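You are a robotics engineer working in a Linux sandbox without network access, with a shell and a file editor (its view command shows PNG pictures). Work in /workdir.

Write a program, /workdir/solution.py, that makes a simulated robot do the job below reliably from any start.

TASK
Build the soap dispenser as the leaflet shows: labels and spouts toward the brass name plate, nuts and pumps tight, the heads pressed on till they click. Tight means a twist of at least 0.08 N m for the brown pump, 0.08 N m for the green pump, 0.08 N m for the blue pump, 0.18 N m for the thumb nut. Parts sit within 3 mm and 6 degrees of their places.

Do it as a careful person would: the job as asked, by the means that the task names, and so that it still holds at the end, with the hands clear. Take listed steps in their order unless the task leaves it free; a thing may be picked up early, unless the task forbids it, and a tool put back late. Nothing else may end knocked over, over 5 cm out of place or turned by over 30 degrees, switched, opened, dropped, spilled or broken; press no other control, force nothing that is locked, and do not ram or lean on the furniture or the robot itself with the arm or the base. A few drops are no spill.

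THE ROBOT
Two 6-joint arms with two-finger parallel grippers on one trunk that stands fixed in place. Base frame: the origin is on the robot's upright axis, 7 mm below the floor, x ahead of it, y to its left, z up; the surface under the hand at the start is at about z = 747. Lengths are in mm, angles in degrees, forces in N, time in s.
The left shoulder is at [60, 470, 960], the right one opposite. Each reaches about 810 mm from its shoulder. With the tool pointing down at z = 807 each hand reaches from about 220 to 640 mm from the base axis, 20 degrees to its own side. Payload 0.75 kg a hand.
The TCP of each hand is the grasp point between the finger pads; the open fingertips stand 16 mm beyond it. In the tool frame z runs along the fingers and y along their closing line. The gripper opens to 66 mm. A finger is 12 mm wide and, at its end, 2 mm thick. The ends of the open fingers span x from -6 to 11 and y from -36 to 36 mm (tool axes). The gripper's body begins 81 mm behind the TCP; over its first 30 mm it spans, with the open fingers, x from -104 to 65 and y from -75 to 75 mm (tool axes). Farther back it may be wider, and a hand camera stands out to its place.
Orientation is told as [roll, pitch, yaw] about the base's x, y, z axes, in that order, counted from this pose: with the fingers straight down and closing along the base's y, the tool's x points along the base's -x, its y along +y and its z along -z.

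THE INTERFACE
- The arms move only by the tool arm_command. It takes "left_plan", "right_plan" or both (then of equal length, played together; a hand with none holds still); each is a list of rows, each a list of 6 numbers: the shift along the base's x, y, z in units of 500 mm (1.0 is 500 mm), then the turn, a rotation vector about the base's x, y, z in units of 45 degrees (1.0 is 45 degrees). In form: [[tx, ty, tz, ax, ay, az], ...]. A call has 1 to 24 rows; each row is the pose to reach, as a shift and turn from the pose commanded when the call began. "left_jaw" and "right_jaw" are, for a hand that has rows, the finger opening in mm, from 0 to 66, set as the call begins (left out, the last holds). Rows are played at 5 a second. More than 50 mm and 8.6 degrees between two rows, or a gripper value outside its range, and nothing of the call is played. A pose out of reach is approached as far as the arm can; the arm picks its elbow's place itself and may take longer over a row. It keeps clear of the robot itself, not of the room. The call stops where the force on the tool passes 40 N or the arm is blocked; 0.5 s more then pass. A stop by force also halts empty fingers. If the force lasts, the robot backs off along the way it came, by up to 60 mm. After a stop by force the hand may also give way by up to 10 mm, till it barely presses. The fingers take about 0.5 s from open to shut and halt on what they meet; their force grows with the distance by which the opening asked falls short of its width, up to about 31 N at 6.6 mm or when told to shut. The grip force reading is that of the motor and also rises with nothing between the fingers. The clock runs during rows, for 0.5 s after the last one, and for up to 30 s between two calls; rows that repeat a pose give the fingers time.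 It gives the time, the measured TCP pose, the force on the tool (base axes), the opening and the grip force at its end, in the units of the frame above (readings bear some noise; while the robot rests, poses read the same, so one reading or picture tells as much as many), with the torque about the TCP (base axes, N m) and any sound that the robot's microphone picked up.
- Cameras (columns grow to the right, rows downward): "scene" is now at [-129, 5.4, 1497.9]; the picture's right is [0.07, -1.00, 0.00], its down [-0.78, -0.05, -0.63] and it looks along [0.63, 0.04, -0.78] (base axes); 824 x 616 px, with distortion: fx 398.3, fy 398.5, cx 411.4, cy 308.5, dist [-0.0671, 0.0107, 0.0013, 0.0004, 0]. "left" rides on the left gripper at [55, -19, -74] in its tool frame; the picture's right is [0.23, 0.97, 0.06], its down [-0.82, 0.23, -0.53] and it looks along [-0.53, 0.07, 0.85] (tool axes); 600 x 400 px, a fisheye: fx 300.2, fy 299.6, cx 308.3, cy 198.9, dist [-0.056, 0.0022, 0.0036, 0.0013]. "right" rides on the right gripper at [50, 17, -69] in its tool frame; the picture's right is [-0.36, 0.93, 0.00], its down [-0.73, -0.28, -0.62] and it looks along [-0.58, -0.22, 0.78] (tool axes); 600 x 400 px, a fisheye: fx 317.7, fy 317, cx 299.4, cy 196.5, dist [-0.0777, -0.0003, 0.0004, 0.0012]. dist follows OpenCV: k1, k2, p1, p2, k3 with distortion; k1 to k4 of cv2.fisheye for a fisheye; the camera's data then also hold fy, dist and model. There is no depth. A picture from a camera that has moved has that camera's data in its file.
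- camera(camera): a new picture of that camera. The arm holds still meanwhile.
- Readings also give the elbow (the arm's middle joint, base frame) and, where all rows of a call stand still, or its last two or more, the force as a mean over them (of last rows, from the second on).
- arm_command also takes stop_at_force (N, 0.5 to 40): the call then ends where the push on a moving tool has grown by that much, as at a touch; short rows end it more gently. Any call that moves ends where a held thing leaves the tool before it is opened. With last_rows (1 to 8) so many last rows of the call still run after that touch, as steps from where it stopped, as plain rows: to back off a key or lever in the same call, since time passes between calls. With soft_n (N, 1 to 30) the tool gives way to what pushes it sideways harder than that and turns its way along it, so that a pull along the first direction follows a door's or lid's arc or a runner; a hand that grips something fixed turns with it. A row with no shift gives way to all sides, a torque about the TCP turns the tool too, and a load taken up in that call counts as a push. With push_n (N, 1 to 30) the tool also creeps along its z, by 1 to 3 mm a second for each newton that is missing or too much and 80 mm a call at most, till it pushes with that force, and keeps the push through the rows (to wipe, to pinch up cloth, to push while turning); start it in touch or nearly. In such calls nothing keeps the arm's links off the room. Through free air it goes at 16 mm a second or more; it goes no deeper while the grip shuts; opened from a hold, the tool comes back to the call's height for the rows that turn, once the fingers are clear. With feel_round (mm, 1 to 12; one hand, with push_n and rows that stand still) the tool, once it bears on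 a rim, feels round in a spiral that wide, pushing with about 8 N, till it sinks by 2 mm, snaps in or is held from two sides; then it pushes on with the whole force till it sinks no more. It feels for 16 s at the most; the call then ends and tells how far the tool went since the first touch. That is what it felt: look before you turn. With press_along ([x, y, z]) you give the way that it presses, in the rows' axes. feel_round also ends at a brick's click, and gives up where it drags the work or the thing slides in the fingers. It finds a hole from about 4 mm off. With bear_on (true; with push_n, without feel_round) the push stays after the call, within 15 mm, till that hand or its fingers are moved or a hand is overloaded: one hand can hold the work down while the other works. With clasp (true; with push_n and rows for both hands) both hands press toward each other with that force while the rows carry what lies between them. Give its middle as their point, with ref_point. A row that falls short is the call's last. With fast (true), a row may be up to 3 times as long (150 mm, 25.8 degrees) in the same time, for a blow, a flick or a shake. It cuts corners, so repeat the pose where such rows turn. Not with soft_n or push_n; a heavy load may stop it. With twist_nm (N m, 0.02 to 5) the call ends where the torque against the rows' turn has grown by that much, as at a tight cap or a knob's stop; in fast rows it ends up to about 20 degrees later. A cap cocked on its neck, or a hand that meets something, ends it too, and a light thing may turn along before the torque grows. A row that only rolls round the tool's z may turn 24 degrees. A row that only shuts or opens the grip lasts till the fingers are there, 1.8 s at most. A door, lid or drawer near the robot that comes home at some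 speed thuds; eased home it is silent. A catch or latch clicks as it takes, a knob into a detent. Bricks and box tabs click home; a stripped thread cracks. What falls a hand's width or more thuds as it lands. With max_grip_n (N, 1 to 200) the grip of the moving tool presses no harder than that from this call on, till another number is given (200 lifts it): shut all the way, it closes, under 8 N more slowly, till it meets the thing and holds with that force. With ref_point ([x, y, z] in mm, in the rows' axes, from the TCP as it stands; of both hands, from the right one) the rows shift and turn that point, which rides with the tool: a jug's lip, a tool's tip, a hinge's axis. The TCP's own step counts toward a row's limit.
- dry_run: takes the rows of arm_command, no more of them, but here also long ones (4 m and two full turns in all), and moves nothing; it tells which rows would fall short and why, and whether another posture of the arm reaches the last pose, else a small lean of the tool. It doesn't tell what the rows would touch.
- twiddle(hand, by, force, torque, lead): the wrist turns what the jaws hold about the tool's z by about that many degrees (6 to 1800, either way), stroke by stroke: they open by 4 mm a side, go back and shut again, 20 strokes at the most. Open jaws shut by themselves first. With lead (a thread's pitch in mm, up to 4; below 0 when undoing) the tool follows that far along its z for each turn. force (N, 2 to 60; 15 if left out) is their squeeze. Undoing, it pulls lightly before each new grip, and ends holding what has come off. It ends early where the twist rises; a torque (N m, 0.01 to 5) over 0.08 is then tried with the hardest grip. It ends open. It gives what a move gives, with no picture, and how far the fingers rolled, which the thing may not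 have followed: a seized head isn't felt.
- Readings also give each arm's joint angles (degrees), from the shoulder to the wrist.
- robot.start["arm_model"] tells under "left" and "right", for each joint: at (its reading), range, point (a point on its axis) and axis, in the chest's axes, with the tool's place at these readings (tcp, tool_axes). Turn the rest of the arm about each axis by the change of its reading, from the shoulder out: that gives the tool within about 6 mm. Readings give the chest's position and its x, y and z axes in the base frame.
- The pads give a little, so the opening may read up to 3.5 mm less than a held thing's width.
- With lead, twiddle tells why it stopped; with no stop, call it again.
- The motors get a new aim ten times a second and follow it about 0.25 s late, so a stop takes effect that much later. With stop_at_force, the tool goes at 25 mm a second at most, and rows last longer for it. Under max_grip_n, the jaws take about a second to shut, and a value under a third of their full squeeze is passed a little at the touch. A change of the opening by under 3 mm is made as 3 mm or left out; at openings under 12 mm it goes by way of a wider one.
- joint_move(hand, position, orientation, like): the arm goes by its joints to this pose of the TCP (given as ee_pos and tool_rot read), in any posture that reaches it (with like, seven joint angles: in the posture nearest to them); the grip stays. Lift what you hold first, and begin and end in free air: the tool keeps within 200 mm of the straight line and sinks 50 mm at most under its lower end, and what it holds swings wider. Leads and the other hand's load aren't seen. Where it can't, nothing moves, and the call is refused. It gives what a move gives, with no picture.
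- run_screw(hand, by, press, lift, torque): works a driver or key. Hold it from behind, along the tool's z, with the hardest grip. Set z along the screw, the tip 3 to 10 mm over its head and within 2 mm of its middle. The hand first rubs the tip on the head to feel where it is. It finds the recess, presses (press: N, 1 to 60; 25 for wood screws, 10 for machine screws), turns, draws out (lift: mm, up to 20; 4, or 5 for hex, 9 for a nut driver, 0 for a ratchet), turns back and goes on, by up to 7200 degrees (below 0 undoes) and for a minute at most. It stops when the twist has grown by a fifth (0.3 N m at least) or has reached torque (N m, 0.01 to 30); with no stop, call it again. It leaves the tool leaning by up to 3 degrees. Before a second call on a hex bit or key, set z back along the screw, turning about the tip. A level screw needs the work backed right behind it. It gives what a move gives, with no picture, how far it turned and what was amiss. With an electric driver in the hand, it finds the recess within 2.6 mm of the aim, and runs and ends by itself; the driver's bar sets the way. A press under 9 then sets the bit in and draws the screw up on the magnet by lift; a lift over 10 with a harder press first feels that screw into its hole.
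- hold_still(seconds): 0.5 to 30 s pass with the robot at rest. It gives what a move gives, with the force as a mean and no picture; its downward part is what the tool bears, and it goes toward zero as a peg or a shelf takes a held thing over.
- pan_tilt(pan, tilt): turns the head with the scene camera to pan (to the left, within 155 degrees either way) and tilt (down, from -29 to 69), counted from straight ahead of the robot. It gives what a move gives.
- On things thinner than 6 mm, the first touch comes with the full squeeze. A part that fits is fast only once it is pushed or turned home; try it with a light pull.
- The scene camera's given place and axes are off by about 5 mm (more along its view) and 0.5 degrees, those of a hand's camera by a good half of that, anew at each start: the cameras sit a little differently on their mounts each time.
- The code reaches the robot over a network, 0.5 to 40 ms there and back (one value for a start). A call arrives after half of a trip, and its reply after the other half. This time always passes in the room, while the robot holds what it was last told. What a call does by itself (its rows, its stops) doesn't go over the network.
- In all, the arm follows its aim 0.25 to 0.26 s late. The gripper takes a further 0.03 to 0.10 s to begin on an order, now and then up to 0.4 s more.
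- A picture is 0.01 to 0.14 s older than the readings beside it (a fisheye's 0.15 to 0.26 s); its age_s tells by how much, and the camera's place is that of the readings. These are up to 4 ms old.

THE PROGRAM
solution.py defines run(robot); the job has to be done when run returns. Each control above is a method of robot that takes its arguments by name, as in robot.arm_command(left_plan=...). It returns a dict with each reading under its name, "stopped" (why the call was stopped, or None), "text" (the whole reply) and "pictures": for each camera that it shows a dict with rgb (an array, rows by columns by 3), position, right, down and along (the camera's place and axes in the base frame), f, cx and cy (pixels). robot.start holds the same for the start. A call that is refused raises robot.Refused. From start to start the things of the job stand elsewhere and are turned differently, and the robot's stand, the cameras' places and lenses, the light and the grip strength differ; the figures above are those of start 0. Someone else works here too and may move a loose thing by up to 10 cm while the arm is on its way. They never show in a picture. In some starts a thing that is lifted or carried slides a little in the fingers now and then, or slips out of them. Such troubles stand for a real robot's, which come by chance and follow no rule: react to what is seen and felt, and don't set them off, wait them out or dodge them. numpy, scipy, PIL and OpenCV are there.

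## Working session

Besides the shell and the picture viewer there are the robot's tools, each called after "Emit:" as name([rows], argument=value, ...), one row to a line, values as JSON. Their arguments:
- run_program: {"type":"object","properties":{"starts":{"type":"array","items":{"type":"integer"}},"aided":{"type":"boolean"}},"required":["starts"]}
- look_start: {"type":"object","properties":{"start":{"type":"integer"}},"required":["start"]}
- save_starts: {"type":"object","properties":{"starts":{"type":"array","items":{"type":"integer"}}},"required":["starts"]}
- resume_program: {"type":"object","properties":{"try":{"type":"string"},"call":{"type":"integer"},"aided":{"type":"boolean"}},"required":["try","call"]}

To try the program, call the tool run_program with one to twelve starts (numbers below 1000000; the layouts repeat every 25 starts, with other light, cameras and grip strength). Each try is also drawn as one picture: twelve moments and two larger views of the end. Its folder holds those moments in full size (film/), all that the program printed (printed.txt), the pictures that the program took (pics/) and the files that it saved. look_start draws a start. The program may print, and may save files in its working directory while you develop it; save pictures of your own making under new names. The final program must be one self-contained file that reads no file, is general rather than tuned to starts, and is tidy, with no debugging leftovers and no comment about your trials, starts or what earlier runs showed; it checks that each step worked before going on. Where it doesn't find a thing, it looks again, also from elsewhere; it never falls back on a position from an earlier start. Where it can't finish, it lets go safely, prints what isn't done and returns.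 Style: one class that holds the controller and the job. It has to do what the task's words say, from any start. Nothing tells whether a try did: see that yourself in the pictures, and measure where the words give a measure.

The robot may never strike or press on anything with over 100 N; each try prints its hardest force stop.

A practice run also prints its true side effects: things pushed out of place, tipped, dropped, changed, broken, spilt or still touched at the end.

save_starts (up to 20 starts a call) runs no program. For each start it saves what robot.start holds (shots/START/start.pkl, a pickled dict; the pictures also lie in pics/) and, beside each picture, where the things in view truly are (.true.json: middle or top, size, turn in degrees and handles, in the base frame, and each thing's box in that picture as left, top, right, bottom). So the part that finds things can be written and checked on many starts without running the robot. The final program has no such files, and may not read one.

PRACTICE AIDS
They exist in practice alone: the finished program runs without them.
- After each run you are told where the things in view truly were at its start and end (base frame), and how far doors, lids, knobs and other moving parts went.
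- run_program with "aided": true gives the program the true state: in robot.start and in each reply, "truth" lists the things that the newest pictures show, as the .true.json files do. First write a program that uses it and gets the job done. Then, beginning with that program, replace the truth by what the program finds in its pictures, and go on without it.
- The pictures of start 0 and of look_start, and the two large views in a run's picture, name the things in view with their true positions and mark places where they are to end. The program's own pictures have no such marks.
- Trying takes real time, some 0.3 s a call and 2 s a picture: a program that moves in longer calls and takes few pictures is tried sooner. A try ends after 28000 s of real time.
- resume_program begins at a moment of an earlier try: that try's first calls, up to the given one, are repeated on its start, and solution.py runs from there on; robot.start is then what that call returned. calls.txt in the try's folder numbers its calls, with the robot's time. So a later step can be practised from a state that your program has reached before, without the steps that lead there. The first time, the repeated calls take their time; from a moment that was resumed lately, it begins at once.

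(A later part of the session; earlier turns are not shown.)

```bash
cd /workdir && sed -n 520,1060p solution.py
```

```text
    return shape([body.edges[clear(*outline(body.edges, eye))]],
                 [body.skin[clear(body.skin[:, :3], footprint(body.skin, eye) > 0)]])


def footprint(skin, eye):
    """The solid angle of each skin sample. Glancing faces mirror the room and count less."""
    ray = eye - skin[:, :3]
    facing = np.sum(unit(ray) * skin[:, 3:6], -1)
    return skin[:, 6] * np.maximum(facing - 0.25, 0) / np.sum(ray ** 2, -1)


def trace(view, edges, pose):
    """Edge samples in the room and in the picture, with their normals and weights there."""
    points = carry(pose, outline(edges, carry(invert(pose), view.pose[:3, 3]))[0])
    pixels = project(view, points)
    along = project(view, points + edges[:, 3:6] @ pose[:3, :3].T * 0.1) - pixels
    weight = np.minimum(length(along) * edges[:, 14] * 10 / 4, 1)
    return points, pixels, unit(along[:, ::-1] * (-1, 1)), weight


def match(view, pixels, normals, reach):
    """How far the picture's edges lie along the normals, and how sure each one is."""
    offsets = np.arange(-np.ceil(2.5 * reach) - 2, np.ceil(2.5 * reach) + 2.1, 0.5)
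    colours = sample(view.image, pixels[:, None] + normals[:, None] * offsets[:, None])
    slope = length(colours[:, 2:] - colours[:, :-2])
    before, middle, after = slope[:, :-2], slope[:, 1:-1], slope[:, 2:]
    fine = 0.25 * (before - after) / np.minimum(before - 2 * middle + after, -1e-6)
    places = offsets[2:-2] + np.clip(fine, -0.5, 0.5)
    votes = ((middle > before) & (middle >= after)) * (middle ** 2 / (middle ** 2 + 50)) ** 2
    votes = votes * np.sqrt(middle / 20) * np.exp(-0.5 * (places / reach) ** 2)
    total = votes.sum(-1)
    return np.sum(votes * places, -1) / (total + 1e-9), total / (total + 0.15)


def slopes(view, points, pixels, normals, pivot):
    """How far each edge moves along its normal for a step of its body about the pivot."""
    moved = project(view, points + 0.1 * np.eye(3)[:, None]) - pixels
    gradient = np.sum(moved * normals, -1).T * 10
    return np.c_[gradient, np.radians(np.cross(points - pivot, gradient))]


# Colour. A tint is the log of red over green, of blue over green and of the brightness. The
# table's is counted from its own mean in each camera, and all others from the robot's grey deck,
# which takes out the light and the camera's cast. Each paint has a mean tint, a tolerance, and
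# the paints that it can't be told from.

PAINTS = {
    TABLE: ((0, 0, -0.15), (0.025, 0.03, 0.25), [LABEL]),
    LABEL: ((0.05, -0.13, 0.92), (0.04, 0.07, 0.2), [TABLE, PALE]),
    PALE: ((0.02, -0.075, 0.97), (0.04, 0.07, 0.25), [LABEL]),
    SLATE: ((-0.015, -0.02, 0.17), (0.037, 0.065, 0.3), []),
    BLACK: ((0.02, -0.05, -0.83), (0.06, 0.1, 0.35), [SLATE]),
    BRASS: ((0.2, -0.72, 0.25), (0.055, 0.18, 0.55), []),
    WOOD: ((0.255, -0.39, 0.32), (0.055, 0.09, 0.35), [BROWN, BRASS]),
    BROWN: ((0.4, -0.42, 0.12), (0.11, 0.17, 0.35), [WOOD]),
    GREEN: ((-0.21, -0.33, 0.3), (0.11, 0.09, 0.35), []),
    BLUE: ((-0.24, 0.2, 0.27), (0.12, 0.13, 0.35), []),
}


def tints(colours):
    return np.log(colours + 4) @ np.float32([[1, 0, 1 / 3], [-1, -1, 1 / 3], [0, 1, 1 / 3]])


def appraise(view, table_tint, deck_contrast):
    """Maps the evidence for each paint (-1 to 1) and for edges, by their doubled angle."""
    height, width = view.image.shape[:2]
    valid = inside(view, grid(range(height), range(width))[:, ::-1]).reshape(height, width)
    tint = np.moveaxis(tints(view.image) - np.float32(table_tint), -1, 0).copy()
    distance, view.paints = np.empty((2, len(PAINTS), height, width), np.float32)
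    for paint, (mean, tolerances, _) in PAINTS.items():
        centres = np.float32(mean + deck_contrast * (paint != TABLE))
        distance[paint] = np.sqrt(sum(((channel - centre) / tolerance) ** 2 for
                                      channel, centre, tolerance in zip(tint, centres, tolerances)))
    for paint, (_, _, akin) in PAINTS.items():
        rivals = [other for other in PAINTS if other != paint and other not in akin]
        nearest = np.minimum(distance[rivals].min(0), 5)
        view.paints[paint] = np.clip(nearest - distance[paint], -1, 1) * valid
    glare = valid & (tint[2] > -0.35) & (distance[TABLE] > 2.5)
    view.paints[SLATE:] = np.maximum(view.paints[SLATE:], np.where(glare, 0.15, -1))
    across, down = cv2.Sobel(view.image, -1, 1, 0) / 8, cv2.Sobel(view.image, -1, 0, 1) / 8
    power = np.sum(across ** 2 + down ** 2, -1) + 40
    grain = np.dstack([np.sum(down ** 2 - across ** 2, -1), -2 * np.sum(across * down, -1)])
    grain *= (valid / power)[..., None]
    view.grain = 0.6 * (cv2.GaussianBlur(grain, (0, 0), 0.8) + cv2.GaussianBlur(grain, (0, 0), 3))


def likeness(view, body, paint, poses):
    """How well the picture suits the body at each pose: in colour, border and edges."""
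    points, shows = outline(body.edges, carry(invert(poses), view.pose[:3, 3])[..., None, :])
    pixels = project(view, carry(poses, points))
    along = project(view, carry(poses, points + body.edges[:, 3:6])) - pixels
    span, (u, v) = shows * length(along) * body.edges[:, 14], np.moveaxis(unit(along), -1, 0)
    grain = view.grain[cells(view, pixels)]
    edges = grain[..., 0] * (u * u - v * v) + grain[..., 1] * 2 * u * v
    one, other = (view.paints[paint][cells(view, pixels + np.stack([-v, u], -1) * side)]
                  for side in (-2.5, 2.5))
    return (0.3 * colouring(view, body, poses)
            + np.sum(span * (0.5 * edges + 0.1 * abs(one - other)), -1) / (span.sum(-1) + 1e-9))


def colouring(view, body, poses, paint=None):
    """The mean evidence for the skin's own paints, or for another one."""
    area = footprint(body.skin, carry(invert(poses), view.pose[:3, 3])[..., None, :])
    where = cells(view, project(view, carry(poses, body.skin[:, :3])))
    evidence = view.paints[(paint or body.skin[:, 7].astype(int), *where)]
    return np.sum(area * evidence, -1) / (area.sum(-1) + 1e-12)


def climb(score, poses, jitter, random, own_axes=False):
    """Improves the best of the poses by random steps, which the jitter matrix shapes."""
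    scores = score(poses)
    for count, scale in zip((24, 16, 10, 6, 4, 3, 2, 2, 1), np.geomspace(1, 0.08, 9)):
        poses = poses[np.argsort(-scores)[:count]]
        steps = random.normal(0, scale, (len(poses), 12 + 80 // count, 6)) @ jitter
        steps[:, 0] = 0
        trials = poses[:, None] @ nudge(ROOM, steps) if own_axes else nudge(poses[:, None], steps)
        scores = score(trials)
        poses, scores = trials[np.arange(len(poses)), scores.argmax(1)], scores.max(1)
    return poses[0]


def edge_pull(view, edges, pose, reach):
    """What the edges tell about a step of their body, allowing for the model's own errors."""
    points, pixels, normals, weight = trace(view, edges, pose)
    offsets, sure = match(view, pixels, normals, reach)
    rates = slopes(view, points, pixels, normals, pose[:3, 3])
    weighted = rates.T * weight * sure / (0.6 * reach) ** 2
    ray = points.mean(0) - view.pose[:3, 3]
    size = 2 * length(points - points.mean(0)).mean() + 1
    errors = np.diag(np.repeat([0.1 + length(ray) / 1000, 10 / size], 3) ** 2)
    errors[:3, :3] += np.outer(ray, ray) * (0.5 * length(ray) / view.focal[0] / size) ** 2
    lever = leverage(ROOM, shift(points.mean(0)), pose[:3, 3])
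    damping = np.linalg.inv(np.eye(6) + weighted @ rates @ lever @ errors @ lever.T)
    return damping @ weighted @ rates, damping @ weighted @ offsets


def fit_edges(view, body, pose, expected, doubt, screens, credit=0):
    """Draws a pose onto the picture's edges, held loosely to the expected one."""
    part = visible(view, body, pose, screens)
    if extent(view, part, pose) > 5:
        for reach in (2.5, 2, 1.5, 1.2, 1, 1, 1):
            weights, force = edge_pull(view, part.edges, pose, reach)
            pose = nudge(pose, np.linalg.solve(np.eye(6) + doubt @ weights,
                                               doubt @ force + gap(expected, pose)))
        part = visible(view, body, pose, screens)
    fit, seen = agreement(view, part, pose, credit), share(view, part, body, pose)
    return Record(pose=pose, part=part, fit=fit, share=seen,
                  worth=fit * min(0.5 + seen, 1) * min(0.6 + extent(view, part, pose) / 100, 1))


def extent(view, body, pose):
    """The length of the edges in the picture, in stretches of four pixels."""
    return trace(view, body.edges, pose)[3].sum()


def agreement(view, body, pose, credit):
    """Near 1 where the visible samples find their edges and, beyond the credit, their colour."""
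    _, pixels, normals, weight = trace(view, body.edges, pose)
    if weight.sum() < 5:
        return 0
    across = np.c_[normals[:, 1] ** 2 - normals[:, 0] ** 2, -2 * normals.prod(-1)]
    aligned = np.sum(unit(view.grain[cells(view, pixels)]) * across, -1) > 0.5
    edges = np.average(match(view, pixels, normals, 0.8)[1] * aligned, weights=weight)
    return edges * np.clip(0.6 + colouring(view, body, pose), credit, 1)


def share(view, part, whole, pose):
    """How much of the side that faces the camera is in sight."""
    eye = carry(invert(pose), view.pose[:3, 3])
    return footprint(part.skin, eye).sum() / (footprint(whole.skin, eye).sum() + 1e-12)


def marking(view, thing, pose, screens):
    """Pixels that speak for the thing's mark at this pose; negative if against it.

    A label or plate is told by its paint, or by how its hue differs from the face around it.
    A hole is told by being darker.
    """
    skin = thing.shape.skin
    face = skin[skin[:, 3:6] @ unit(skin[skin[:, 7] == thing.mark, 3:6].sum(0)) > 0.99]
    face = visible(view, shape(skin=[face], solids=thing.shape.solids), pose, screens).skin
    mark, around = face[face[:, 7] == thing.mark], face[face[:, 7] == thing.paint]
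    if len(mark) < np.sum(skin[:, 7] == thing.mark) / 2 or len(around) < 6:
        return 0
    seen = [np.median(tints(sample(view.image, project(view, carry(pose, part[:, :3])))), 0)
            for part in (mark, around)]
    expected = np.subtract(PAINTS[thing.mark][0], PAINTS[thing.paint][0]) * (1, 1, 0)
    expected = -Z if thing.mark == BLACK else expected
    contrast = (seen[0] - seen[1]) @ expected / (expected @ expected)
    area = footprint(mark, carry(invert(pose), view.pose[:3, 3])).sum() * view.focal.prod()
    return area * np.clip(4 * contrast - 1.2, colouring(view, shape(skin=[mark]), pose), 1)


def blank(view, bodies):
    """A copy of the view without the colour that these bodies account for."""
    mask = np.zeros(view.image.shape[:2], np.uint8)
    for body, pose, paint in bodies:
        skin = body.skin[body.skin[:, 7] == paint]
        points = carry(pose, skin[:, :3])
        radii = 1.5 + 0.7 * np.sqrt(skin[:, 6]) * view.focal[0] / length(points - view.pose[:3, 3])
        for pixel, radius in zip(project(view, points).clip(-99, 9999).round(), radii):
            cv2.circle(mask, pixel.astype(int), int(radius), 1, -1)
    return altered(view, paints=np.where(mask, np.minimum(view.paints, 0), view.paints))


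def in_area(thing, points):
    """Whether the thing may be at these points. The leaflet stands behind the work, and what has
    been upset is within its range of where it was."""
    low, high = ((500, -600), (1100, 600)) if thing.kind == "leaflet" else ((165, -760), (950, 680))
    near = length(points[..., :2] - thing.pose[:2, 3]) < thing.range
    return (np.all((points[..., :2] > low) & (points[..., :2] < high), -1)
            & (near if thing.found and thing.upset else True))


def grazing(view, points):
    """Whether the camera sees these points from too far and low to tell what is there."""
    ray = view.pose[:3, 3] - points
    return length(ray[..., :2]) > 150 + 1.8 * ray[..., 2]


def strikes(view, thing, heights, random):
    """Points at these heights that show in the thing's paint, and which of them are credible."""
    mask, eye = view.paints[thing.paint] > 0.5, view.pose[:3, 3]
    if mask.sum() < 12:
        return np.zeros((0, 3)), np.arange(0)
    _, blobs, stats, _ = cv2.connectedComponentsWithStats(mask.astype(np.uint8))
    odds = np.maximum(stats[blobs[mask], cv2.CC_STAT_AREA], 100) ** -0.3
    ray = rays(view, random.choice(np.argwhere(mask)[:, ::-1], len(heights), p=odds / odds.sum()))
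    hits = eye + ray * ((heights - eye[2]) / np.minimum(ray[:, 2], -1e-3))[:, None]
    return hits, np.flatnonzero(in_area(thing, hits) & ~grazing(view, hits))


def painted(thing):
    return thing.shape.skin[thing.shape.skin[:, 7] == thing.paint, :3]


def scorer(views, thing, body):
    """The middle of a thing's paint, the thing's spread about it, and a score for its poses."""
    def score(poses):
        total = sum(likeness(view, coarse, thing.paint, poses) for view in views)
        return total * in_area(thing, poses[..., :3, 3])

    middle = painted(thing).mean(0)
    coarse = moved(thinned(body, 130), shift(-middle))
    return middle, thing.shape.skin[:, :3] - middle, score


def resting(view, thing, body, rests, screens, random, count=12000):
    """Yields the resting poses that suit a picture best."""
    yaws = (-120, -60) if thing.kind == "leaflet" else (0, 360)
    poses = turn(Z, random.uniform(*yaws, count)) @ random.choice(rests, count)
    spots = carry(poses, random.choice(painted(thing), (count, 1)))[:, 0]
    hits, fine = strikes(view, thing, spots[:, 2], random)
    fine = fine[:3000][~hidden(screens, view.pose[:3, 3], hits[fine[:3000]])][:1500]
    middle, offsets, score = scorer([view], thing, body)
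    seeds = shift(hits[fine] - spots[fine]) @ poses[fine] @ shift(middle)
    size = length(offsets).mean()
    jitter = np.diag([2 + size / 10, 2 + size / 10, 0, 0, 0, min(500 / size, 30)])
    for _ in range(6 if thing.upset else 3):
        if len(seeds) >= 20:
            pose = climb(score, seeds, jitter, random)
            seeds = seeds[(length(seeds[:, :3, 3] - pose[:3, 3]) > 20 + size)
                          | (seeds[:, :3, 2] @ pose[:3, 2] < (0.7 if thing.upset else -1))]
            yield pose @ shift(-middle)


def tumbled(views, thing, ground, supports, random, count=20000):
    """Yields the pose that suits several pictures best, among all that touch a support."""
    middle, offsets, score = scorer(views, thing, thing.shape)
    hits, fine = strikes(views[0], thing, ground + random.uniform(0, 160, 2 * count), random)
    hits, body = hits[fine], thinned(thing.shape, 30)
    hits = hits[clearance(supports, hits) < length(offsets).max() + 15]
    if not len(hits):
        return
    evidence = sum(view.paints[thing.paint][cells(view, project(view, hits))] for view in views)
    poses = (turn(random.normal(0, 1, (count, 3)), random.uniform(0, 70, count))
             @ turn(Z, random.uniform(0, 360, count)) @ random.choice(thing.rests, count))
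    spots = carry(poses, random.choice(painted(thing), (count, 1)))[:, 0]
    poses = shift(random.choice(hits[np.argsort(-evidence)[:1000]], count) - spots) @ poses
    poses = poses[carry(poses, body.skin[:, :3])[..., 2].min(-1) > ground - 10]
    poses = poses[np.argsort(-sum(colouring(view, body, poses) for view in views))[:2000]]
    gaps = clearance(supports, carry(poses, body.skin[:, :3]))
    seeds = poses[(gaps.min(-1) < 20) & (np.mean(gaps < -3, -1) < 0.2)][:900] @ shift(middle)
    sizes = np.mean(offsets ** 2, 0) ** 0.5
    jitter = np.diag([*4 + sizes / 4, *np.minimum(600 / (sizes @ sizes - sizes ** 2) ** 0.5, 25)])
    if len(seeds) >= 20:
        finds = [climb(score, seeds[k::3], jitter, random, own_axes=True) for k in range(3)]
        if score(best := max(finds, key=score)) > 1.1:
            yield best @ shift(-middle)


# The hand as balls (centre and radius) for collisions, and the ways to grip each part

FINGER_BALLS = np.array([(x, 1.2 + 0.27 * depth, 16 - depth, 1.9 + 0.19 * depth)
                         for depth in (2, 6, 11, 18, 26, 36)
                         for x in (-2 - 0.15 * depth, 3, 8.5)]
                        + [(x, 19, z, 16) for x in (-12, 14) for z in (-40, -60)])
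PALM_BALLS = np.array([(x, y, -96, 21) for x in (-15, 6) for y in range(-60, 61, 20)]
                      + [(52, y, -80, 22) for y in (-18, 0, 18)]
                      + [(x, y, -114, 31) for x in (-55, -98) for y in (-9, 9)]
                      + [(0, 0, z, 46) for z in (-130, -165, -200)])
TILTS, ROUND = np.arange(-153, 154, 9), np.arange(0, 360, 10)
STEEP, UPRIGHT = TILTS[abs(TILTS) < 60], TILTS[abs(TILTS) < 40]


def hand_balls(opening):
    balls = FINGER_BALLS + (0, opening / 2, 0, 0)
    return np.r_[balls, balls * (1, -1, 1, 1), PALM_BALLS]


def hull(thing, pose):
    """Balls on the edges of a thing at this pose."""
    points = carry(pose, thinned(thing.shape, 60).edges[:, :3])
    return np.c_[points, np.full(len(points), 3)]


def clearance(solids, points):
    """The distance of each point from the nearest solid."""
    flat = np.c_[points.reshape(-1, 3), np.ones(points.size // 3)].T.astype(np.float32)
    planes = np.swapaxes(solids, 0, 1).astype(np.float32)
    return reduce(np.maximum, (side @ flat for side in planes)).min(0).reshape(points.shape[:-1])


def strain(joints):
    """How awkward a posture is; endless beyond the joints' limits."""
    nearness = np.exp(np.minimum(np.maximum(LOWEST - joints, joints - HIGHEST), 0) / 7)
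    cost = nearness.sum(-1) + (joints[..., 3] / 100) ** 2 + (joints[..., 5] / 400) ** 2
    return np.where(headroom(joints) < 0, np.inf, cost)


def grips(width, yaws, tilts, z, x=(0,), y=(0,), cost=0, leans=(0,), play=14, leeway=4,
          final=False):
    """Tool poses that pinch a thing at these places.

    Only final grips are used to mount it. Those that keep the camera high aim best.
    """
    table = grid(x, y, z, yaws, leans, tilts)
    poses = (shift(table[:, :3]) @ turn(Z, table[:, 3]) @ turn(X, table[:, 4])
             @ turn(Y, table[:, 5]) @ DOWN @ shift((-3.5 * any(tilts), 0, -11)))
    return [Record(pose=pose, width=width, jaw=min(width + play, 66), leeway=leeway, final=final,
                   cost=cost + (row[2] != z[0]) / 4 + final * max(-row[5], 0) / 25)
            for pose, row in zip(poses, table)]


def across(limit, middle=0):
    """The yaws within a limit of the middle one, or of its opposite."""
    return ROUND[abs((ROUND - middle + 90) % 180 - 90) <= limit]


GRIPS = dict(
    stand=grips(48, across(0), STEEP, [97, 104])
    + grips(11, across(0, 90), STEEP, [50, 40], (-89, 89), (-17, 17), 1),
    base=grips(12, across(0, 90), STEEP, [28], (-31, 31), (-6, 6))
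    + grips(14, across(0), STEEP, [28], (-6, 6), (-32, 32)) + grips(14, ROUND, STEEP, [66], POSTS),
    bottle=grips(46, across(0), UPRIGHT, [71, 77], final=True)
    + grips(46, ROUND[::9], TILTS, [71, 77]) + grips(21, ROUND, STEEP, [110]),
    bar=grips(40, across(0), UPRIGHT, [-4.5], final=True)
    + grips(40, across(0), UPRIGHT, [2.5, 6], cost=1.5, final=True)
    + grips(40, across(0), (-18, 0, 18), [4.5], (0, -20, 20), cost=3, leans=(-7, 0, 7), play=8,
            final=True)
    + grips(40, across(0), STEEP, [6], (0, -30, 30)),
    nut=grips(26, ROUND, UPRIGHT[2:], [8], final=True) + grips(26, ROUND, TILTS, [8, 11, 5])
    + grips(16, ROUND, [9], [8], cost=1, leans=(-90, 90)),
    pump=grips(32, across(20), (-70, -60, -50, -40, 40, 50, 60, 70), [9], final=True)
    + grips(32, across(20), TILTS, [9]) + grips(8, across(10), TILTS, [31], cost=3),
    head=grips(25, across(30, 90), UPRIGHT[2:], [9], final=True)
    + grips(25, across(50, 90), TILTS, [10, 13])
    + grips(48, (-14, 14, 166, 194), TILTS, [15, 12], y=[-11.5], cost=2)
    + grips(20, ROUND, [9], [10], cost=2, leans=(-90, 90)))

# Where a part that no grip suits can still be pinched askew: x, y, z and the greatest width
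HANDLES = dict(bottle=[(0, 0, 20, 52), (0, 0, 108, 28)], nut=[(0, 0, 8, 30)],
               bar=[(x, 0, 3, 48) for x in (-110, 0, 110)], head=[(0, 0, 10, 30), (0, -30, 15, 14)],
               pump=[(0, 0, 9, 36), (0, 0, -45, 17), (0, 0, -88, 17)])


def pinches(thing):
    return [altered(grip, pose=invert(thing.pose) @ shift(carry(thing.pose, place)) @ grip.pose)
            for *place, width in HANDLES[thing.kind]
            for grip in grips(width, ROUND, TILTS, [1, 5], play=9, leeway=18)]


# How each thing can rest, the usual way first, the turns that keep its outline, and the paint
# of the mark that tells these apart
RESTS = dict(stand=turn(X, (0, 101)), bottle=turn(Y, (0, 90)), pump=turn(Y, [90]),
             nut=turn(Y, (0, 90)), head=turn(Y, (0, 90, 90, 180)) @ turn(Z, (0, 14, 166, 0)))
TWINS = dict(base=turn(Z, (0, 180)), stand=turn(Z, (0, 180)), bottle=turn(Z, ROUND[::9]),
             nut=np.array([ROOM, shift(16 * Z) @ turn(X, 180)]))
MARKS = dict(base=BRASS, bottle=LABEL, nut=BLACK)


def grounded(body, poses):
    """The poses raised or lowered till the body just touches the ground."""
    return shift(-Z * carry(poses, body.skin[:, :3]).min(-2)) @ poses


def departure(thing, pose, other):
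    """The distance and the angle between two poses of a thing. A round one's spin is no matter."""
    step = gap(invert(other) @ pose, ROOM)
    angle = slant(other[:3, :3].T @ pose[:3, 2]) if thing.round else length(step[3:])
    return length(step[:3]), angle


def fitting(gates, rise, yaws, rest, slip, depth=6.5, fall=0, pitch=0, torque=0):
    """How a part goes in.

    It comes down from its rise to its rest, both counted from its seat; the fall is the last
    stretch, where the fingers don't follow. On the way it passes gates, each given by the height
    at which it meets a rim, the sideways tolerance there, and the x and z of the part's points
    that have to be in line. It is sunk into each by the depth. The slip is how far the part may
    have strayed from its grip.
    """
    gates = [Record(entry=entry, tolerance=tolerance, tips=shift(grid(x, [0], [z])), depth=depth)
             for entry, tolerance, x, z in gates]
    return Record(gates=gates, rise=rise, spins=turn(Z, yaws), rest=rest, slip=slip, fall=fall,
                  pitch=pitch, torque=torque)


FITTINGS = dict(
    bottle=fitting([(23.5, 0.8, 0, 0)], 135, [0], 0, 12),
    bar=fitting([(26.5, 0.9, POCKETS, 0), (14.5, 0.9, POSTS, 0)], 50, [0, 180], 0, 12, fall=8),
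    nut=fitting([(8.5, 0.7, 0, 0)], 50, ROUND[::3], 6.8, 4.5, 4.5, fall=3, pitch=1, torque=0.18),
    pump=fitting([(112, 2.5, 0, -98), (91, 4, 0, -98), (28, 1.2, 0, -14), (14, 1, 0, 0)],
                 135, ROUND, 6, 10, pitch=3, torque=0.08),
    head=fitting([(10.5, 0.6, 0, 0)], 55, [0], 5, 5, 4))


COLOURS = dict(brown=BROWN, green=GREEN, blue=BLUE)
SLACK = np.array([0.8, 0.8, 0.8, 0.15, 0.15, 0.15])
CELL, RANGE, STROKE, GYRATION, HOVER = 15, 260, 158, 81, 6
SURE, GOOD_FIT, POOR_FIT = 0.6, 0.5, 0.3


class Dispenser:
    """The controller and the job."""

    def __init__(self, robot):
        self.robot, self.reading = robot, robot.start
        self.random = np.random.default_rng(0)
        self.covariance, self.frames, self.things = np.zeros((0, 0)), [], []
        self.table = self.add_frame(shift(Z * 741), (0, 0, 10, 0, 0, 0))
        self.scene = self.add_frame(ROOM, (5, 5, 8, 0.5, 0.5, 0.5), tint=None)
        self.arms = [self.add_arm(name) for name in ("left", "right")]
        self.deck_top, self.deck_contrast = self.arms[0].shoulder[2, 3] - 127, None
        self.deck = placed(DECK, shift(Z * self.deck_top))
        self.fixtures = np.concatenate([self.deck] + [
            placed(rod(0, -130, 20, 95, BLACK).solids, arm.shoulder) for arm in self.arms])
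        self.cells = grid(range(185, 800, CELL), range(-690, 640, CELL), [0])
        self.unseen, self.bare = np.ones(len(self.cells)), np.zeros(len(self.cells))
        self.ceiling, self.reserved, self.bar_rest, self.mishaps = 210, [], [], 0
        self.site = self.home = self.current = None
        self.leaflet = self.add_thing("leaflet", make_leaflet(), PALE)
        self.base = self.add_thing("base", make_base(), SLATE)
        self.stand = self.add_thing("pump stand", make_stand(), WOOD)
        self.bar = self.add_thing("lock bar", make_bar(), PALE, [(0, 0, 107.5)])
        self.bottles, self.pumps, self.heads = (
            [self.add_thing(f"{colour} {kind}", make(paint), paint, [(x, 0, level)])
             for (colour, paint), x in zip(COLOURS.items(), POCKETS)]
            for kind, make, level in (("bottle", make_bottle, 12), ("pump", make_pump, 120),
                                      ("head", make_head, 146)))
        self.nuts = [self.add_thing(f"{name} nut", make_nut(), BRASS, grid(POSTS, [0], [113.5]))
                     for name in ("first", "second")]
        self.parts = self.bottles + [self.bar] + self.nuts + self.pumps + self.heads
        for bottle, pump, head in zip(self.bottles, self.pumps, self.heads):
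            pump.support, head.support = bottle, pump

    # What is known, and how well

    def add_slot(self, sigma):
        slot = len(self.covariance) + np.arange(6)
        self.covariance = np.pad(self.covariance, (0, 6))
        self.covariance[slot, slot] = np.square(sigma)
        return slot

    def add_frame(self, pose, sigma, **more):
        self.frames.append(Record(pose=pose, slot=self.add_slot(sigma), **more))
        return self.frames[-1]

    def add_arm(self, name):
        shoulder = shift(np.add(self.reading["chest position"],
                                self.reading["arm_model"][name]["point"][1]))
        view = make_view(self.reading["pictures"][name])
        mount = invert(self.read_tool(name)) @ view.pose
        arm = Record(name=name, shoulder=shoulder, lag=np.zeros(6), load=None, parked=False,
                     grip=None, haven=None, view=view, stiction=np.ones(6), bias=np.zeros(6),
                     slot=self.add_slot((1, 0.7, 0.8, 2.5, 2.5, 2.5)),
                     root=self.add_frame(shoulder, (5, 5, 2.5, 0.3, 0.3, 0)),
                     slack=self.add_frame(ROOM, SLACK),
                     camera=self.add_frame(mount, (2.5, 2.5, 3, 0.35, 0.35, 0.35), tint=None))
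        arm.joints = inverse(invert(shoulder) @ self.read_tool(name))
        arm.fingers = self.add_frame(ROOM, np.zeros(6), name=name, kind="fingers", paint=BLACK,
                                     hand=arm, mounted=False, done=False)
        return arm

    def add_thing(self, name, body, paint, places=()):
        kind = name.split()[-1]
        twins = TWINS.get(kind, ROOM[None])
        self.things.append(self.add_frame(
            ROOM, np.zeros(6), name=name, kind=kind, shape=body, paint=paint, places=places,
            rests=grounded(body, RESTS.get(kind, ROOM[None])), twins=twins,
            votes=np.zeros(len(twins)), mark=MARKS.get(kind), round=kind in ("nut", "pump"),
            grips=GRIPS.get(kind), fitting=FITTINGS.get(kind), support=None, seat=shift(-100 * Z),
            found=False, upset=0, hand=None, mounted=False, fast=False, done=False, fit=0, trust=0,
            views=[], range=RANGE))
        return self.things[-1]

    def read_tool(self, name):
        pose = shift(self.reading[f"{name}_ee_pos"])
        angles = self.reading[f"{name}_tool_rot"]
        pose[:3, :3] = Rotation.from_euler("xyz", angles, degrees=True).as_matrix()
        return pose @ DOWN

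    def opening(self, arm):
        return self.reading[f"{arm.name}_opening"]

    def tool(self, arm):
        """Where the tool truly is."""
        return arm.root.pose @ forward(arm.joints + arm.bias)[2] @ arm.slack.pose

    def parent(self, thing):
        """The frame that holds a thing's pose: a tool, the base or the room."""
        return self.tool(thing.hand) if thing.hand else self.base.pose if thing.mounted else ROOM

    def pose(self, thing):
        return self.parent(thing) @ thing.pose

    def solids(self, thing, grow=0.0):
        return placed(thing.shape.solids, self.pose(thing), grow)

    def riders(self, thing):
        """The parts that are done and make one body with a thing."""
        return [part for part in self.parts if part.done and thing is self.base]

    def whole(self, thing):
        return join(thing.shape, *[moved(part.shape, part.pose) for part in self.riders(thing)])

    def known(self):
        return [thing for thing in self.things if thing.found]
```

```bash
cd /workdir && sed -n 1060,1530p solution.py
```

```text
    def loosen(self, frame, sigma):
        """Adds doubt about a frame: along each of its axes, or along each of some steps."""
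        steps = sigma if np.ndim(sigma) == 2 else np.diag(sigma)
        self.covariance[np.ix_(frame.slot, frame.slot)] += steps.T @ steps

    def freedom(self, thing, reach=1):
        """The steps that a thing may well have made unseen, within what holds it."""
        if thing.hand:
            swing = leverage(ROOM, shift(11 * Z), thing.pose[:3, 3])[:, 4] * 6 * reach
            spin = np.r_[0, 0, 0, thing.pose[:3, 2]] * 10 * (thing.kind == "head")
            return np.r_[4 * np.eye(6)[[0, 2]], [swing, spin]] * (thing.kind != "fingers")
        if thing.mounted:
            spin = 8 if thing.kind == "head" else 0 if thing.round else 2
            cocked = 1.5 * (thing is self.bar and not thing.done)
            return np.diag([0.5, 0.5, 1 + 2 * cocked, cocked, cocked, spin])
        tipped = 3 * bool(thing.upset)
        return np.diag([2.5 * reach, 2.5 * reach, tipped, tipped, tipped, 3 * np.sqrt(reach)])

    def jolt(self, size):
        """Allows for the base and its parts having shifted under the hand."""
        self.loosen(self.base, (size, size, 0, 0, 0, size / 2))
        for part in self.riders(self.base):
            self.loosen(part, self.freedom(part) * (0.5, 0.5, 0, 0, 0, 0.3))

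    def assume(self, thing, pose, sigma, hand=None, under=None):
        """Starts the estimate of a thing afresh: in a hand, on the table or on the base."""
        thing.pose, thing.hand, thing.found, thing.mounted = pose, hand, True, under is self.base
        link = np.eye(len(self.covariance))
        link[thing.slot] = 0
        if under is self.table:
            link[np.ix_(thing.slot, under.slot)] = leverage(ROOM, under.pose, pose[:3, 3])
        self.covariance = link @ self.covariance @ link.T
        self.loosen(thing, sigma)

    def correct(self, step):
        for frame in self.frames:
            frame.pose = nudge(frame.pose, step[frame.slot])
        for arm in self.arms:
            arm.bias = arm.bias + step[arm.slot]

    def call(self, control, **arguments):
        """Runs a control and listens. An arm's small unmodelled errors change as it travels."""
        self.reading = getattr(self.robot, control)(**arguments)
        if any(word in str(self.reading.get("heard")) for word in ("snap", "click")):
            for head in self.heads:
                head.fast |= head is self.current
        for arm in self.arms:
            joints = inverse(invert(arm.shoulder) @ self.read_tool(arm.name))
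            kept = np.exp(-length(joints - arm.joints) / 60 - 0.03)
            arm.joints, slot = joints, arm.slack.slot
            arm.slack.pose = nudge(ROOM, gap(arm.slack.pose, ROOM) * kept)
            self.covariance[slot] *= kept
            self.covariance[:, slot] *= kept
            self.loosen(arm.slack, SLACK * np.sqrt(1 - kept ** 2))
        return self.reading

    # Seeing

    def snap(self, arm):
        """A new picture from an arm's camera, or from the scene camera if there is no arm."""
        name = arm.name if arm else "scene"
        view = make_view(self.robot.camera(camera=name)["pictures"][name])
        view.arm, view.given = arm, view.pose
        self.aim(view)
        self.screen(view)
        camera = arm.camera if arm else self.scene
        spots = grid(range(230, 720, 14), range(-520, 520, 14), [self.table.pose[2, 3]])
        spots = spots[inside(view, project(view, spots))]
        spots = spots[~hidden(self.screens(view), view.pose[:3, 3], spots)]
        if len(spots) > 40 or camera.tint is None:
            tint = tints(sample(view.image, project(view, spots)))
            camera.tint = np.median(tint[tint[:, 2] >= np.percentile(tint[:, 2], 40)], 0)
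        if not arm:
            spots = grid(range(-50, 150, 14), range(-250, 250, 14), [self.deck_top])
            tint = tints(sample(view.image, project(view, spots)))
            self.deck_contrast = np.median(tint, 0) - camera.tint
        appraise(view, camera.tint, self.deck_contrast)
        return view

    def aim(self, view):
        arm = view.arm
        view.pose = self.tool(arm) @ arm.camera.pose if arm else view.given @ self.scene.pose

    def screen(self, view):
        for arm in self.arms:
            arm.fingers.shape = join(*[moved(body, shift(Y * side * self.opening(arm) / 2))
                                       for side, body in FINGERS.items()])
        view.solids = {thing.name: self.solids(thing, 0.7)
                       for thing in self.known() + [arm.fingers for arm in self.arms]}
        view.solids["deck"] = self.deck

    def screens(self, view, thing=None):
        own = [part.name for part in [thing, *self.riders(thing)] if part]
        return np.concatenate([solids for name, solids in view.solids.items() if name not in own])

    def sensitivity(self, view, thing):
        """The step of a thing against the camera, for each error in the estimate."""
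        matrix, arm, pivot = np.zeros((6, len(self.covariance))), view.arm, self.pose(thing)[:3, 3]
        matrix[:, thing.slot] = leverage(self.parent(thing), thing.pose, pivot)
        if thing.mounted:
            matrix[:, self.base.slot] = leverage(ROOM, self.base.pose, pivot)
        if not arm:
            matrix[:, self.scene.slot] = -leverage(view.given, self.scene.pose, pivot)
            return matrix
        tool = self.tool(arm)
        matrix[:, arm.camera.slot] = -leverage(tool, arm.camera.pose, pivot)
        if not thing.hand:
            joints = arm.joints + arm.bias
            lever = leverage(arm.root.pose, forward(joints)[2], pivot)
            matrix[:, arm.slot] = -lever @ jacobian(joints)
            matrix[:, arm.root.slot] = -leverage(ROOM, arm.root.pose, pivot)
            matrix[:, arm.slack.slot] = -leverage(tool, arm.slack.pose, pivot)
        return matrix

    def look(self, arm=None):
        """Takes a picture, follows the known things in it and seeks those that are missing."""
        view = self.snap(arm)
        if arm and not arm.load and self.opening(arm) > 15:
            self.follow(view, arm.fingers)
        sizes = {}
        for thing in self.known():
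            thing.fit = 0
            if thing.hand in (None, arm):
                part = visible(view, thing.shape, self.pose(thing), self.screens(view, thing))
                sizes[thing.name] = extent(view, part, self.pose(thing))
        for thing in sorted(self.known(), key=lambda thing: -sizes.get(thing.name, 0)):
            if sizes.get(thing.name, 0) > 8:
                self.judge(view, thing, self.follow(view, thing))
        for thing in self.things:
            thing.views = thing.views[:5] if thing.upset and self.doubtful(thing) else []
            if self.doubtful(thing):
                self.seek(view, thing)
        cells = carry(self.table.pose, self.cells)
        quality = sight(view, self.screens(view), cells, Z)
        self.unseen *= 1 - 0.9 * quality
        self.bare += quality * sample(view.paints[TABLE], project(view, cells))
        return view

    def follow(self, view, thing):
        """Fits a thing near where it is expected. A good fit goes into the estimate."""
        def search(samples, reach, lead):
            play = matrix[:, thing.slot] @ self.freedom(thing, reach).T
            wider, samples = doubt + play @ play.T + 0.7 ** 2 * np.eye(6), thinned(samples, 120)
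            jitter = np.linalg.cholesky(wider).T
            seeds = nudge(pose, self.random.normal(0, 1.2, (400, 6)) @ jitter)
            best = climb(lambda poses: likeness(view, samples, thing.paint, poses), seeds,
                         jitter / 2, self.random)
            other = fit_edges(view, body, best, pose, wider, screens, 0.7 * held)
            return other if other.fit > sighting.fit + lead else sighting

        pose, body, screens = self.pose(thing), self.whole(thing), self.screens(view, thing)
        matrix, held = self.sensitivity(view, thing), bool(view.arm) and thing is view.arm.load
        doubt = matrix @ self.covariance @ matrix.T + 0.4 ** 2 * np.eye(6)
        sighting = fit_edges(view, body, pose, pose, doubt, screens, 0.7 * held)
        scale = view.focal[0] / length(pose[:3, 3] - view.pose[:3, 3])
        blur = np.sqrt(np.trace(doubt[:3, :3]))
        if len(sighting.part.edges) and (sighting.fit < 0.65 or blur * scale > 6):
            sighting = search(sighting.part, 1, 0.025 if held else 0.05)
            if sighting.fit < 0.45 and not thing.mounted and (scale > 1.5 or thing is self.base):
                sighting = search(body if held else sighting.part, 6, 0.12)
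        sighting.fit *= sighting.share > 0.2 or length(gap(sighting.pose, pose)) < 4
        sighting.fit **= 0.55 if held else 1  # a load is out of focus and in the shade
        if sighting.fit > GOOD_FIT:
            if not held or self.changed(view, sighting):
                self.absorb(view, thing, sighting)
        elif (blur > 11 or scale < 0.5 or grazing(view, pose[:3, 3])
              or colouring(view, sighting.part, pose, BLACK) > -0.5):
            sighting.share = 0
        return sighting

    def changed(self, view, sighting):
        """Whether a hand's load shows in a new place. The same sight twice tells nothing more."""
        arm, edges = view.arm, sighting.part.edges
        if arm.sighted is not None:
            _, pixels, normals, weights = trace(view, edges, sighting.pose)
            before = trace(view, edges, view.pose @ arm.sighted)[1]
            offsets = np.sum((pixels - before) * normals, -1)
            if np.average(offsets ** 2, weights=weights) < 1.9 ** 2:
                return False
            self.loosen(arm.load, self.freedom(arm.load) / 2)
        arm.sighted = invert(view.pose) @ sighting.pose
        return True

    def absorb(self, view, thing, sighting):
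        """The filter's update. A thing that is far from where it should be has been moved,
        if it can move that way; otherwise the sighting counts less."""
        weights, force = edge_pull(view, sighting.part.edges, sighting.pose, 1)
        relative, offset = invert(view.pose) @ sighting.pose, np.zeros(len(self.covariance))
        for stage in range(6):
            matrix = self.sensitivity(view, thing)
            miss = gap(view.pose @ relative, self.pose(thing)) + matrix @ offset
            doubt = matrix @ self.covariance @ matrix.T
            damping = np.linalg.inv(np.eye(6) + weights @ doubt)
            pull = damping @ (force + weights @ miss)
            surprise = pull @ doubt @ pull / 20
            if surprise > 1 and stage == 0 and not thing.done:
                own = np.linalg.solve(matrix[:, thing.slot], miss[:, None])
                ways = self.freedom(thing) / np.maximum(length(self.freedom(thing)), 1)[:, None]
                self.loosen(thing, (0.5 + 2 * abs(unit(ways) @ own)) * ways)
            elif surprise > 1 and stage < 3 and thing.paint != BLACK:
                weights, force = weights / (2 * surprise), force / (2 * surprise)
            else:
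                step = self.covariance @ matrix.T @ pull
                self.correct(step - offset)
                self.aim(view)
                offset = step
        link = matrix @ self.covariance
        self.covariance -= link.T @ (damping @ weights + weights @ damping.T) / 2 @ link
        self.screen(view)

    def judge(self, view, thing, sighting):
        """Notes how well a thing suits the picture, and which way its mark faces."""
        thing.fit = sighting.fit
        if sighting.fit <= GOOD_FIT and sighting.share > 0.6:
            thing.trust *= 0 if sighting.fit < POOR_FIT else 0.8 if thing.trust < SURE else 1
        if thing.upset and not thing.hand and sighting.share > 0.6:
            thing.trust = min(thing.trust, sighting.fit + 0.03)
        if sighting.fit > GOOD_FIT:
            thing.trust = max(thing.trust, sighting.worth)
        if sighting.fit > GOOD_FIT and thing.mark and (thing.upset or not thing.round):
            thing.votes += [marking(view, thing, self.pose(thing) @ twin, self.screens(view, thing))
                            for twin in thing.twins]
            best = thing.votes.argmax()
            thing.pose, thing.votes = thing.pose @ thing.twins[best], np.roll(thing.votes, -best)

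    def doubtful(self, thing):
        return not (thing.hand or thing.mounted) and thing.trust < SURE + 0.15 * bool(thing.upset)

    def seek(self, view, thing):
        """Searches for a thing in its usual stance. After an upset it may rest in any way, and
        after a bad one it may lean or hang, which takes several pictures to tell."""
        others = [other for other in without(self.known(), [thing, *self.riders(thing)])
                  if other.trust]
        blanked = blank(view, [(other.shape, self.pose(other), other.paint) for other in others
                               if other.paint in (thing.paint, *PAINTS[thing.paint][2])])
        thing.views.insert(0, blanked)
        screens = np.concatenate([self.deck] + [view.solids[other.name] for other in others])
        taken = np.concatenate([self.deck] + [self.solids(other, -1) for other in others
                                              if other.trust > SURE])
        rests = thing.rests if thing.upset else thing.rests[:1]
        rests = self.table.pose @ (shift(np.outer((14, 0), Z)) if thing is self.bar else rests)
        finds = resting(blanked, thing, self.whole(thing), rests, screens, self.random)
        self.adopt(view, thing, finds, taken, False)
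        if thing.upset > 1 and len(thing.views) > 2 and self.doubtful(thing):
            finds = tumbled(thing.views, thing, self.table.pose[2, 3],
                            np.concatenate([screens, *self.bar_rest]), self.random)
            self.adopt(view, thing, finds, taken, True)

    def adopt(self, view, thing, finds, taken, leaning):
        """Takes the best find that lies outside the taken room, if it beats the estimate."""
        body, before, best = self.whole(thing), thing.pose, None
        doubt = np.diag((5, 5, 6, 6, 6, 5) if thing.upset else (5, 5, 3, 1, 1, 5)) ** 2
        for pose in finds:
            overlap = np.mean(clearance(taken, carry(pose, thinned(body, 130).skin[:, :3])) < 0)
            sighting = fit_edges(thing.views[0], body, pose, pose, doubt, self.screens(view, thing))
            sighting.worth *= 1 - 0.1 * leaning - 0.05 * (pose[2, 2] < thing.rests[0, 2, 2] - 0.5)
            if (sighting.fit * min(0.5 + sighting.share, 1) > GOOD_FIT + 0.05 * leaning
                    and sighting.share > 0.4 and overlap < 0.1
                    and sighting.worth > (best.worth if best else thing.trust + 0.04)):
                best, start = sighting, pose
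                if best.fit > 0.7 + 0.1 * thing.upset:
                    break
        if best:
            tipped = 8 if leaning else 2 if thing.upset else 0.25
            aside, raised = 8 if leaning else 30, 8 if thing is self.bar else tipped
            self.assume(thing, start, (aside, aside, raised, tipped, tipped, 15), under=self.table)
            thing.votes[:] = 0
            self.absorb(view, thing, best)
            thing.pose = max(thing.pose @ thing.twins, key=lambda pose: pose[:, 0] @ before[:, 0])
            self.judge(view, thing, best)

    # Moving. Paths are lists of joint angles as the arm reads them.

    def solve(self, arm, poses):
        return inverse(invert(arm.root.pose) @ poses @ invert(arm.slack.pose)) - arm.bias

    def obstacles(self, *but):
        """The solids of the room and of the things in it. The table's top comes first.

        The bar's low rest is only known roughly, and gets a wide berth unless that leads nowhere.
        """
        things = [self.solids(thing) for thing in without(self.known(), but) if not thing.hand]
        return np.concatenate([placed(TABLE_TOP, self.table.pose), self.fixtures, *things,
                               *self.bar_rest * (self.mishaps < 3)])

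    def balls(self, arm, jaw=0):
        """The balls of a hand and its load."""
        load = hull(arm.load, arm.load.pose) if arm.load else np.zeros((0, 4))
        return np.r_[hand_balls(max(jaw, self.opening(arm))), load]

    def room(self, arm, path, balls, solids):
        """The free distance round the forearm and the hand's balls, at each posture."""
        elbow, wrist, tool = forward(path + arm.bias)
        forearm = carry(arm.root.pose, np.linspace(wrist, elbow, 5, axis=-2))
        points = np.concatenate([carry(arm.root.pose @ tool, balls[:, :3]), forearm], -2)
        return np.min(clearance(solids, points) - np.r_[balls[:, 3], [40] * 5], -1)

    def band(self, arm, joints):
        return friction(joints)[0] * arm.stiction

    def play(self, arm, path, jaw=None, force=None, **options):
        """Runs a path and tells whether it was stopped.

        The rows aim past each joint's dead band, and past its give under the force.
        """
        start, lag, plan = commanded(arm.joints, arm.lag), arm.lag, [np.zeros(6)]
        for before, joints in zip([arm.joints, *path], path):
            band = self.band(arm, joints)
            moves = abs(joints - before) > 0.02
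            lag = np.where(moves, np.sign(joints - before) * band, np.clip(lag, -band, band))
            if force is not None:
                lag = give(joints, force)
            step = gap(commanded(joints, lag), start)
            count = int(max(length((step - plan[-1]).reshape(2, 3)) / (47, 8.1))) + 1
            plan += list(np.linspace(plan[-1], step, count + 1)[1:])
        if jaw is not None:
            options[f"{arm.name}_jaw"] = float(jaw)
        return self.send(arm, plan[1:], path[-1] + lag, **options)

    def send(self, arm, steps, aim, **options):
        """Plays steps from the commanded pose, which end with the joints aimed at these angles."""
        plan = np.array([*steps[:23], steps[:24][-1]]) / np.repeat([500, 45], 3)
        reply = self.call("arm_command", **{f"{arm.name}_plan": plan.tolist()}, **options)
        stopped = bool(reply["stopped"]) or "out of reach" in reply["text"] or len(steps) > 24
        arm.lag = -friction(arm.joints)[1] * bool(reply["stopped"]) if stopped else aim - arm.joints
        return stopped

    def roll(self, arm, angle, pace=23, pitch=0, **options):
        """Turns the wrist alone to an angle, following a thread. Tells whether it was stopped."""
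        start, by = commanded(arm.joints, arm.lag), angle - arm.joints[5] - arm.lag[5]
        step = np.r_[start[:3, 2] * pitch / 360, start[:3, 2]] * by
        aim = inverse(nudge(start, step)) - friction(arm.joints)[1]
        steps = np.linspace(0 * step, step, int(abs(by) / pace) + 2)[1:]
        return self.send(arm, steps, aim, **options)

    def swing(self, arm, path, jaw=None):
        """Runs a path through free air. What the joints fall short shows their friction."""
        before = arm.lag / self.band(arm, arm.joints)
        if self.play(arm, path, jaw):
            raise RuntimeError(f"the {arm.name} arm was stopped: {self.reading['stopped']}")
        if self.reading[f"{arm.name}_force"][2] > 15:
            raise RuntimeError(f"the {arm.name} hand has come down on something")
        band, short = self.band(arm, arm.joints), path[-1] - arm.joints
        change = (arm.lag - short) / band - np.clip(before, -1, 1)
        if length(path[-1] - path[0]) < 15 and abs(before[1]) < 1.5:
            learnt = 0.5 * short * change / (change ** 2 + 1) / np.maximum(band, 0.5)
            arm.stiction = np.clip(arm.stiction * np.exp(np.clip(learnt, -0.2, 0.2)), 0.6, 2.2)
        arm.lag = np.clip(arm.lag, -band, band)

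    def stay(self, arm, rows=1, **options):
        """Holds the commanded pose, while the fingers or a push do their work."""
        options[f"{arm.name}_plan"] = [[0.0] * 6] * rows
        return self.call("arm_command", **options)

    def jaw(self, arm, opening, **options):
        self.stay(arm, 3, **{f"{arm.name}_jaw": float(opening)}, **options)

    def push(self, arm, joints, force):
        self.play(arm, [joints] * 3, force=-Z * force)

    def line(self, arm, goal, pace=20, excess=8):
        """A straight path to a tool pose, with so many mm to a row."""
        step = gap(goal, self.tool(arm))
        count = int(np.clip(max(length(step[:3]) / pace, length(step[3:]) / 5) + 1, 1, 20))
        path = self.solve(arm, nudge(self.tool(arm), np.linspace(0 * step, step, count + 1)[1:]))
        if headroom(path).min() < -excess:
            raise RuntimeError(f"the {arm.name} hand can't reach its goal")
        return path

    def glide(self, arm, goal, pace=20):
        self.swing(arm, self.line(arm, goal, pace))

    def trim(self, arm, goal, tip=ROOM):
        """Corrects a small sideways miss of a point of the tool without the sticky shoulder."""
        joints, weights = arm.joints + arm.bias, np.array([1, 1, 0.2, 0.7, 0.7, 1.5])
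        here = self.tool(arm) @ tip
        rates = leverage(arm.root.pose, forward(joints)[2], here[:3, 3]) @ jacobian(joints)
        rates = rates * weights[:, None] * (1, 0, 1, 1, 1, 1)
        step = np.linalg.solve(rates.T @ rates + 0.3 * np.eye(6),
                               rates.T @ (gap(goal @ tip, here) * weights))
        self.swing(arm, [arm.joints + step * (abs(step) > 0.02)])

    def settle(self, arm, goal, tolerance=1.0, pace=20):
        """Brings the tool to a pose in free air, creeping up on it against the friction."""
        for _ in range(6):
            miss = gap(goal, self.tool(arm))
            if abs(miss[2]) > 1 + tolerance or length(miss) > 5:
                self.glide(arm, goal, pace)
            elif max(length(miss[:2]), length(miss[3:])) > tolerance:
                self.trim(arm, goal)
            else:
                break

    def route(self, arm, goal, jaw):
        """A path to a posture that keeps the arm and its load clear of everything."""
        balls, solids, ends = self.balls(arm, jaw), self.obstacles(), np.array([arm.joints, goal])
        spare, best, found = self.room(arm, ends, balls, solids), None, 0
        for attempt in range(300):
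            raising = self.random.uniform(0, min(4 * attempt, 40), (2, 1))
            vias = ends + raising * (0, -1, 0.3, 0, 0.7, 0)
            vias += self.random.normal(0, min(attempt / 6, 15), (2, 6)) * (0.5, 0, 1, 0.5, 0.7, 1)
            path = through(np.r_[ends[:1], np.clip(vias, LOWEST, HIGHEST), ends[1:]])
            places = forward(refined(path, 3))[2][:, :3, 3]
            needed = np.min(spare[:, None] - 2 + length(places - places[[0, -1], None]) / 5, 0)
            lack = np.max(np.minimum(needed, 35) - self.room(arm, refined(path, 3), balls, solids))
            cost = len(path) + 10 * max(lack, 0)
            if not best or cost < best.cost:
                best = Record(path=path, cost=cost, lack=lack)
            found += lack <= 0
            if found > 3 or (found and not attempt):
                break
        if best.lack > 8:
            raise RuntimeError(f"no free way for the {arm.name} hand")
        return refined(best.path, 2 if arm.load is self.stand else 1)[1:]

    def travel(self, arm, goal, jaw=None):
        """Takes an arm to a posture, after parking the other one."""
        for other in self.arms:
            if other is not arm and not other.parked:
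                self.park(other)
        arm.parked = False
        self.follow_route(arm, goal, jaw)

    def follow_route(self, arm, goal, jaw):
        path, arm.haven = self.route(arm, goal, jaw or 0), None
        for piece in np.array_split(path, len(path) // 17 + 1):
            self.swing(arm, piece, jaw)
        arm.haven = self.tool(arm)[:3, 3]

    def retreat(self, arm):
        """Takes a hand straight back to where its last travel ended."""
        tool = self.tool(arm)
        if arm.haven is not None and length(arm.haven - tool[:3, 3]) > 10:
            self.swing(arm, self.line(arm, shift(arm.haven - tool[:3, 3]) @ tool, 12, excess=13))

    def park(self, arm):
        side = np.sign(arm.shoulder[1, 3])
        self.follow_route(arm, inverse(shift((200, 50 * side, 100)) @ DOWN), None)
        arm.parked = True

    # Finding things

    def inspect(self, points, normals, weights, arm=None, distance=(200, 340), choices=40):
        """Looks from where a hand's camera best sees these points of a surface."""
        count, solids, options = 600, self.obstacles(), []
        astray = any(not thing.trust for thing in (self.base, self.stand, *self.bottles))
        lowest = self.table.pose[2, 3] + max(self.ceiling, 150 * astray)
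        for arm in [arm] if arm else self.arms:
            targets = self.random.choice(points, count, p=weights / weights.sum())
            lean, tilt, spin = self.random.uniform((-35, -15, -150), (35, 70, 150), (count, 3)).T
            poses = (turn(Z, heading(targets - arm.shoulder[:3, 3])) @ turn(X, lean)
                     @ turn(Y, -tilt) @ DOWN @ turn(Z, spin))
            eyes = poses @ arm.camera.pose @ shift(Z * self.random.uniform(*distance, (count, 1)))
            poses = shift(targets - eyes[:, :3, 3]) @ poses
            path, balls = self.solve(arm, poses), self.balls(arm)
            fine = (headroom(path) > 8) & (poses[:, 2, 3] > lowest)
            path, poses = path[fine][:choices], poses[fine][:choices]
            if not len(path):
                continue
            for joints, pose, room in zip(path, poses, self.room(arm, path, balls, solids)):
                arm.view.pose = pose @ arm.camera.pose
                screens = np.r_[solids, placed(arm.fingers.shape.solids, pose)]
                gain = weights @ sight(arm.view, screens, points, normals) * (room > 30)
                effort = 1 + length(joints - arm.joints) / 600 + 0.3 * arm.parked
                options.append(Record(arm=arm, joints=joints, worth=gain / effort))
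        best = max(options, key=lambda option: option.worth, default=None)
        if best and best.worth > 0:
            self.travel(best.arm, best.joints)
            self.look(best.arm)
```

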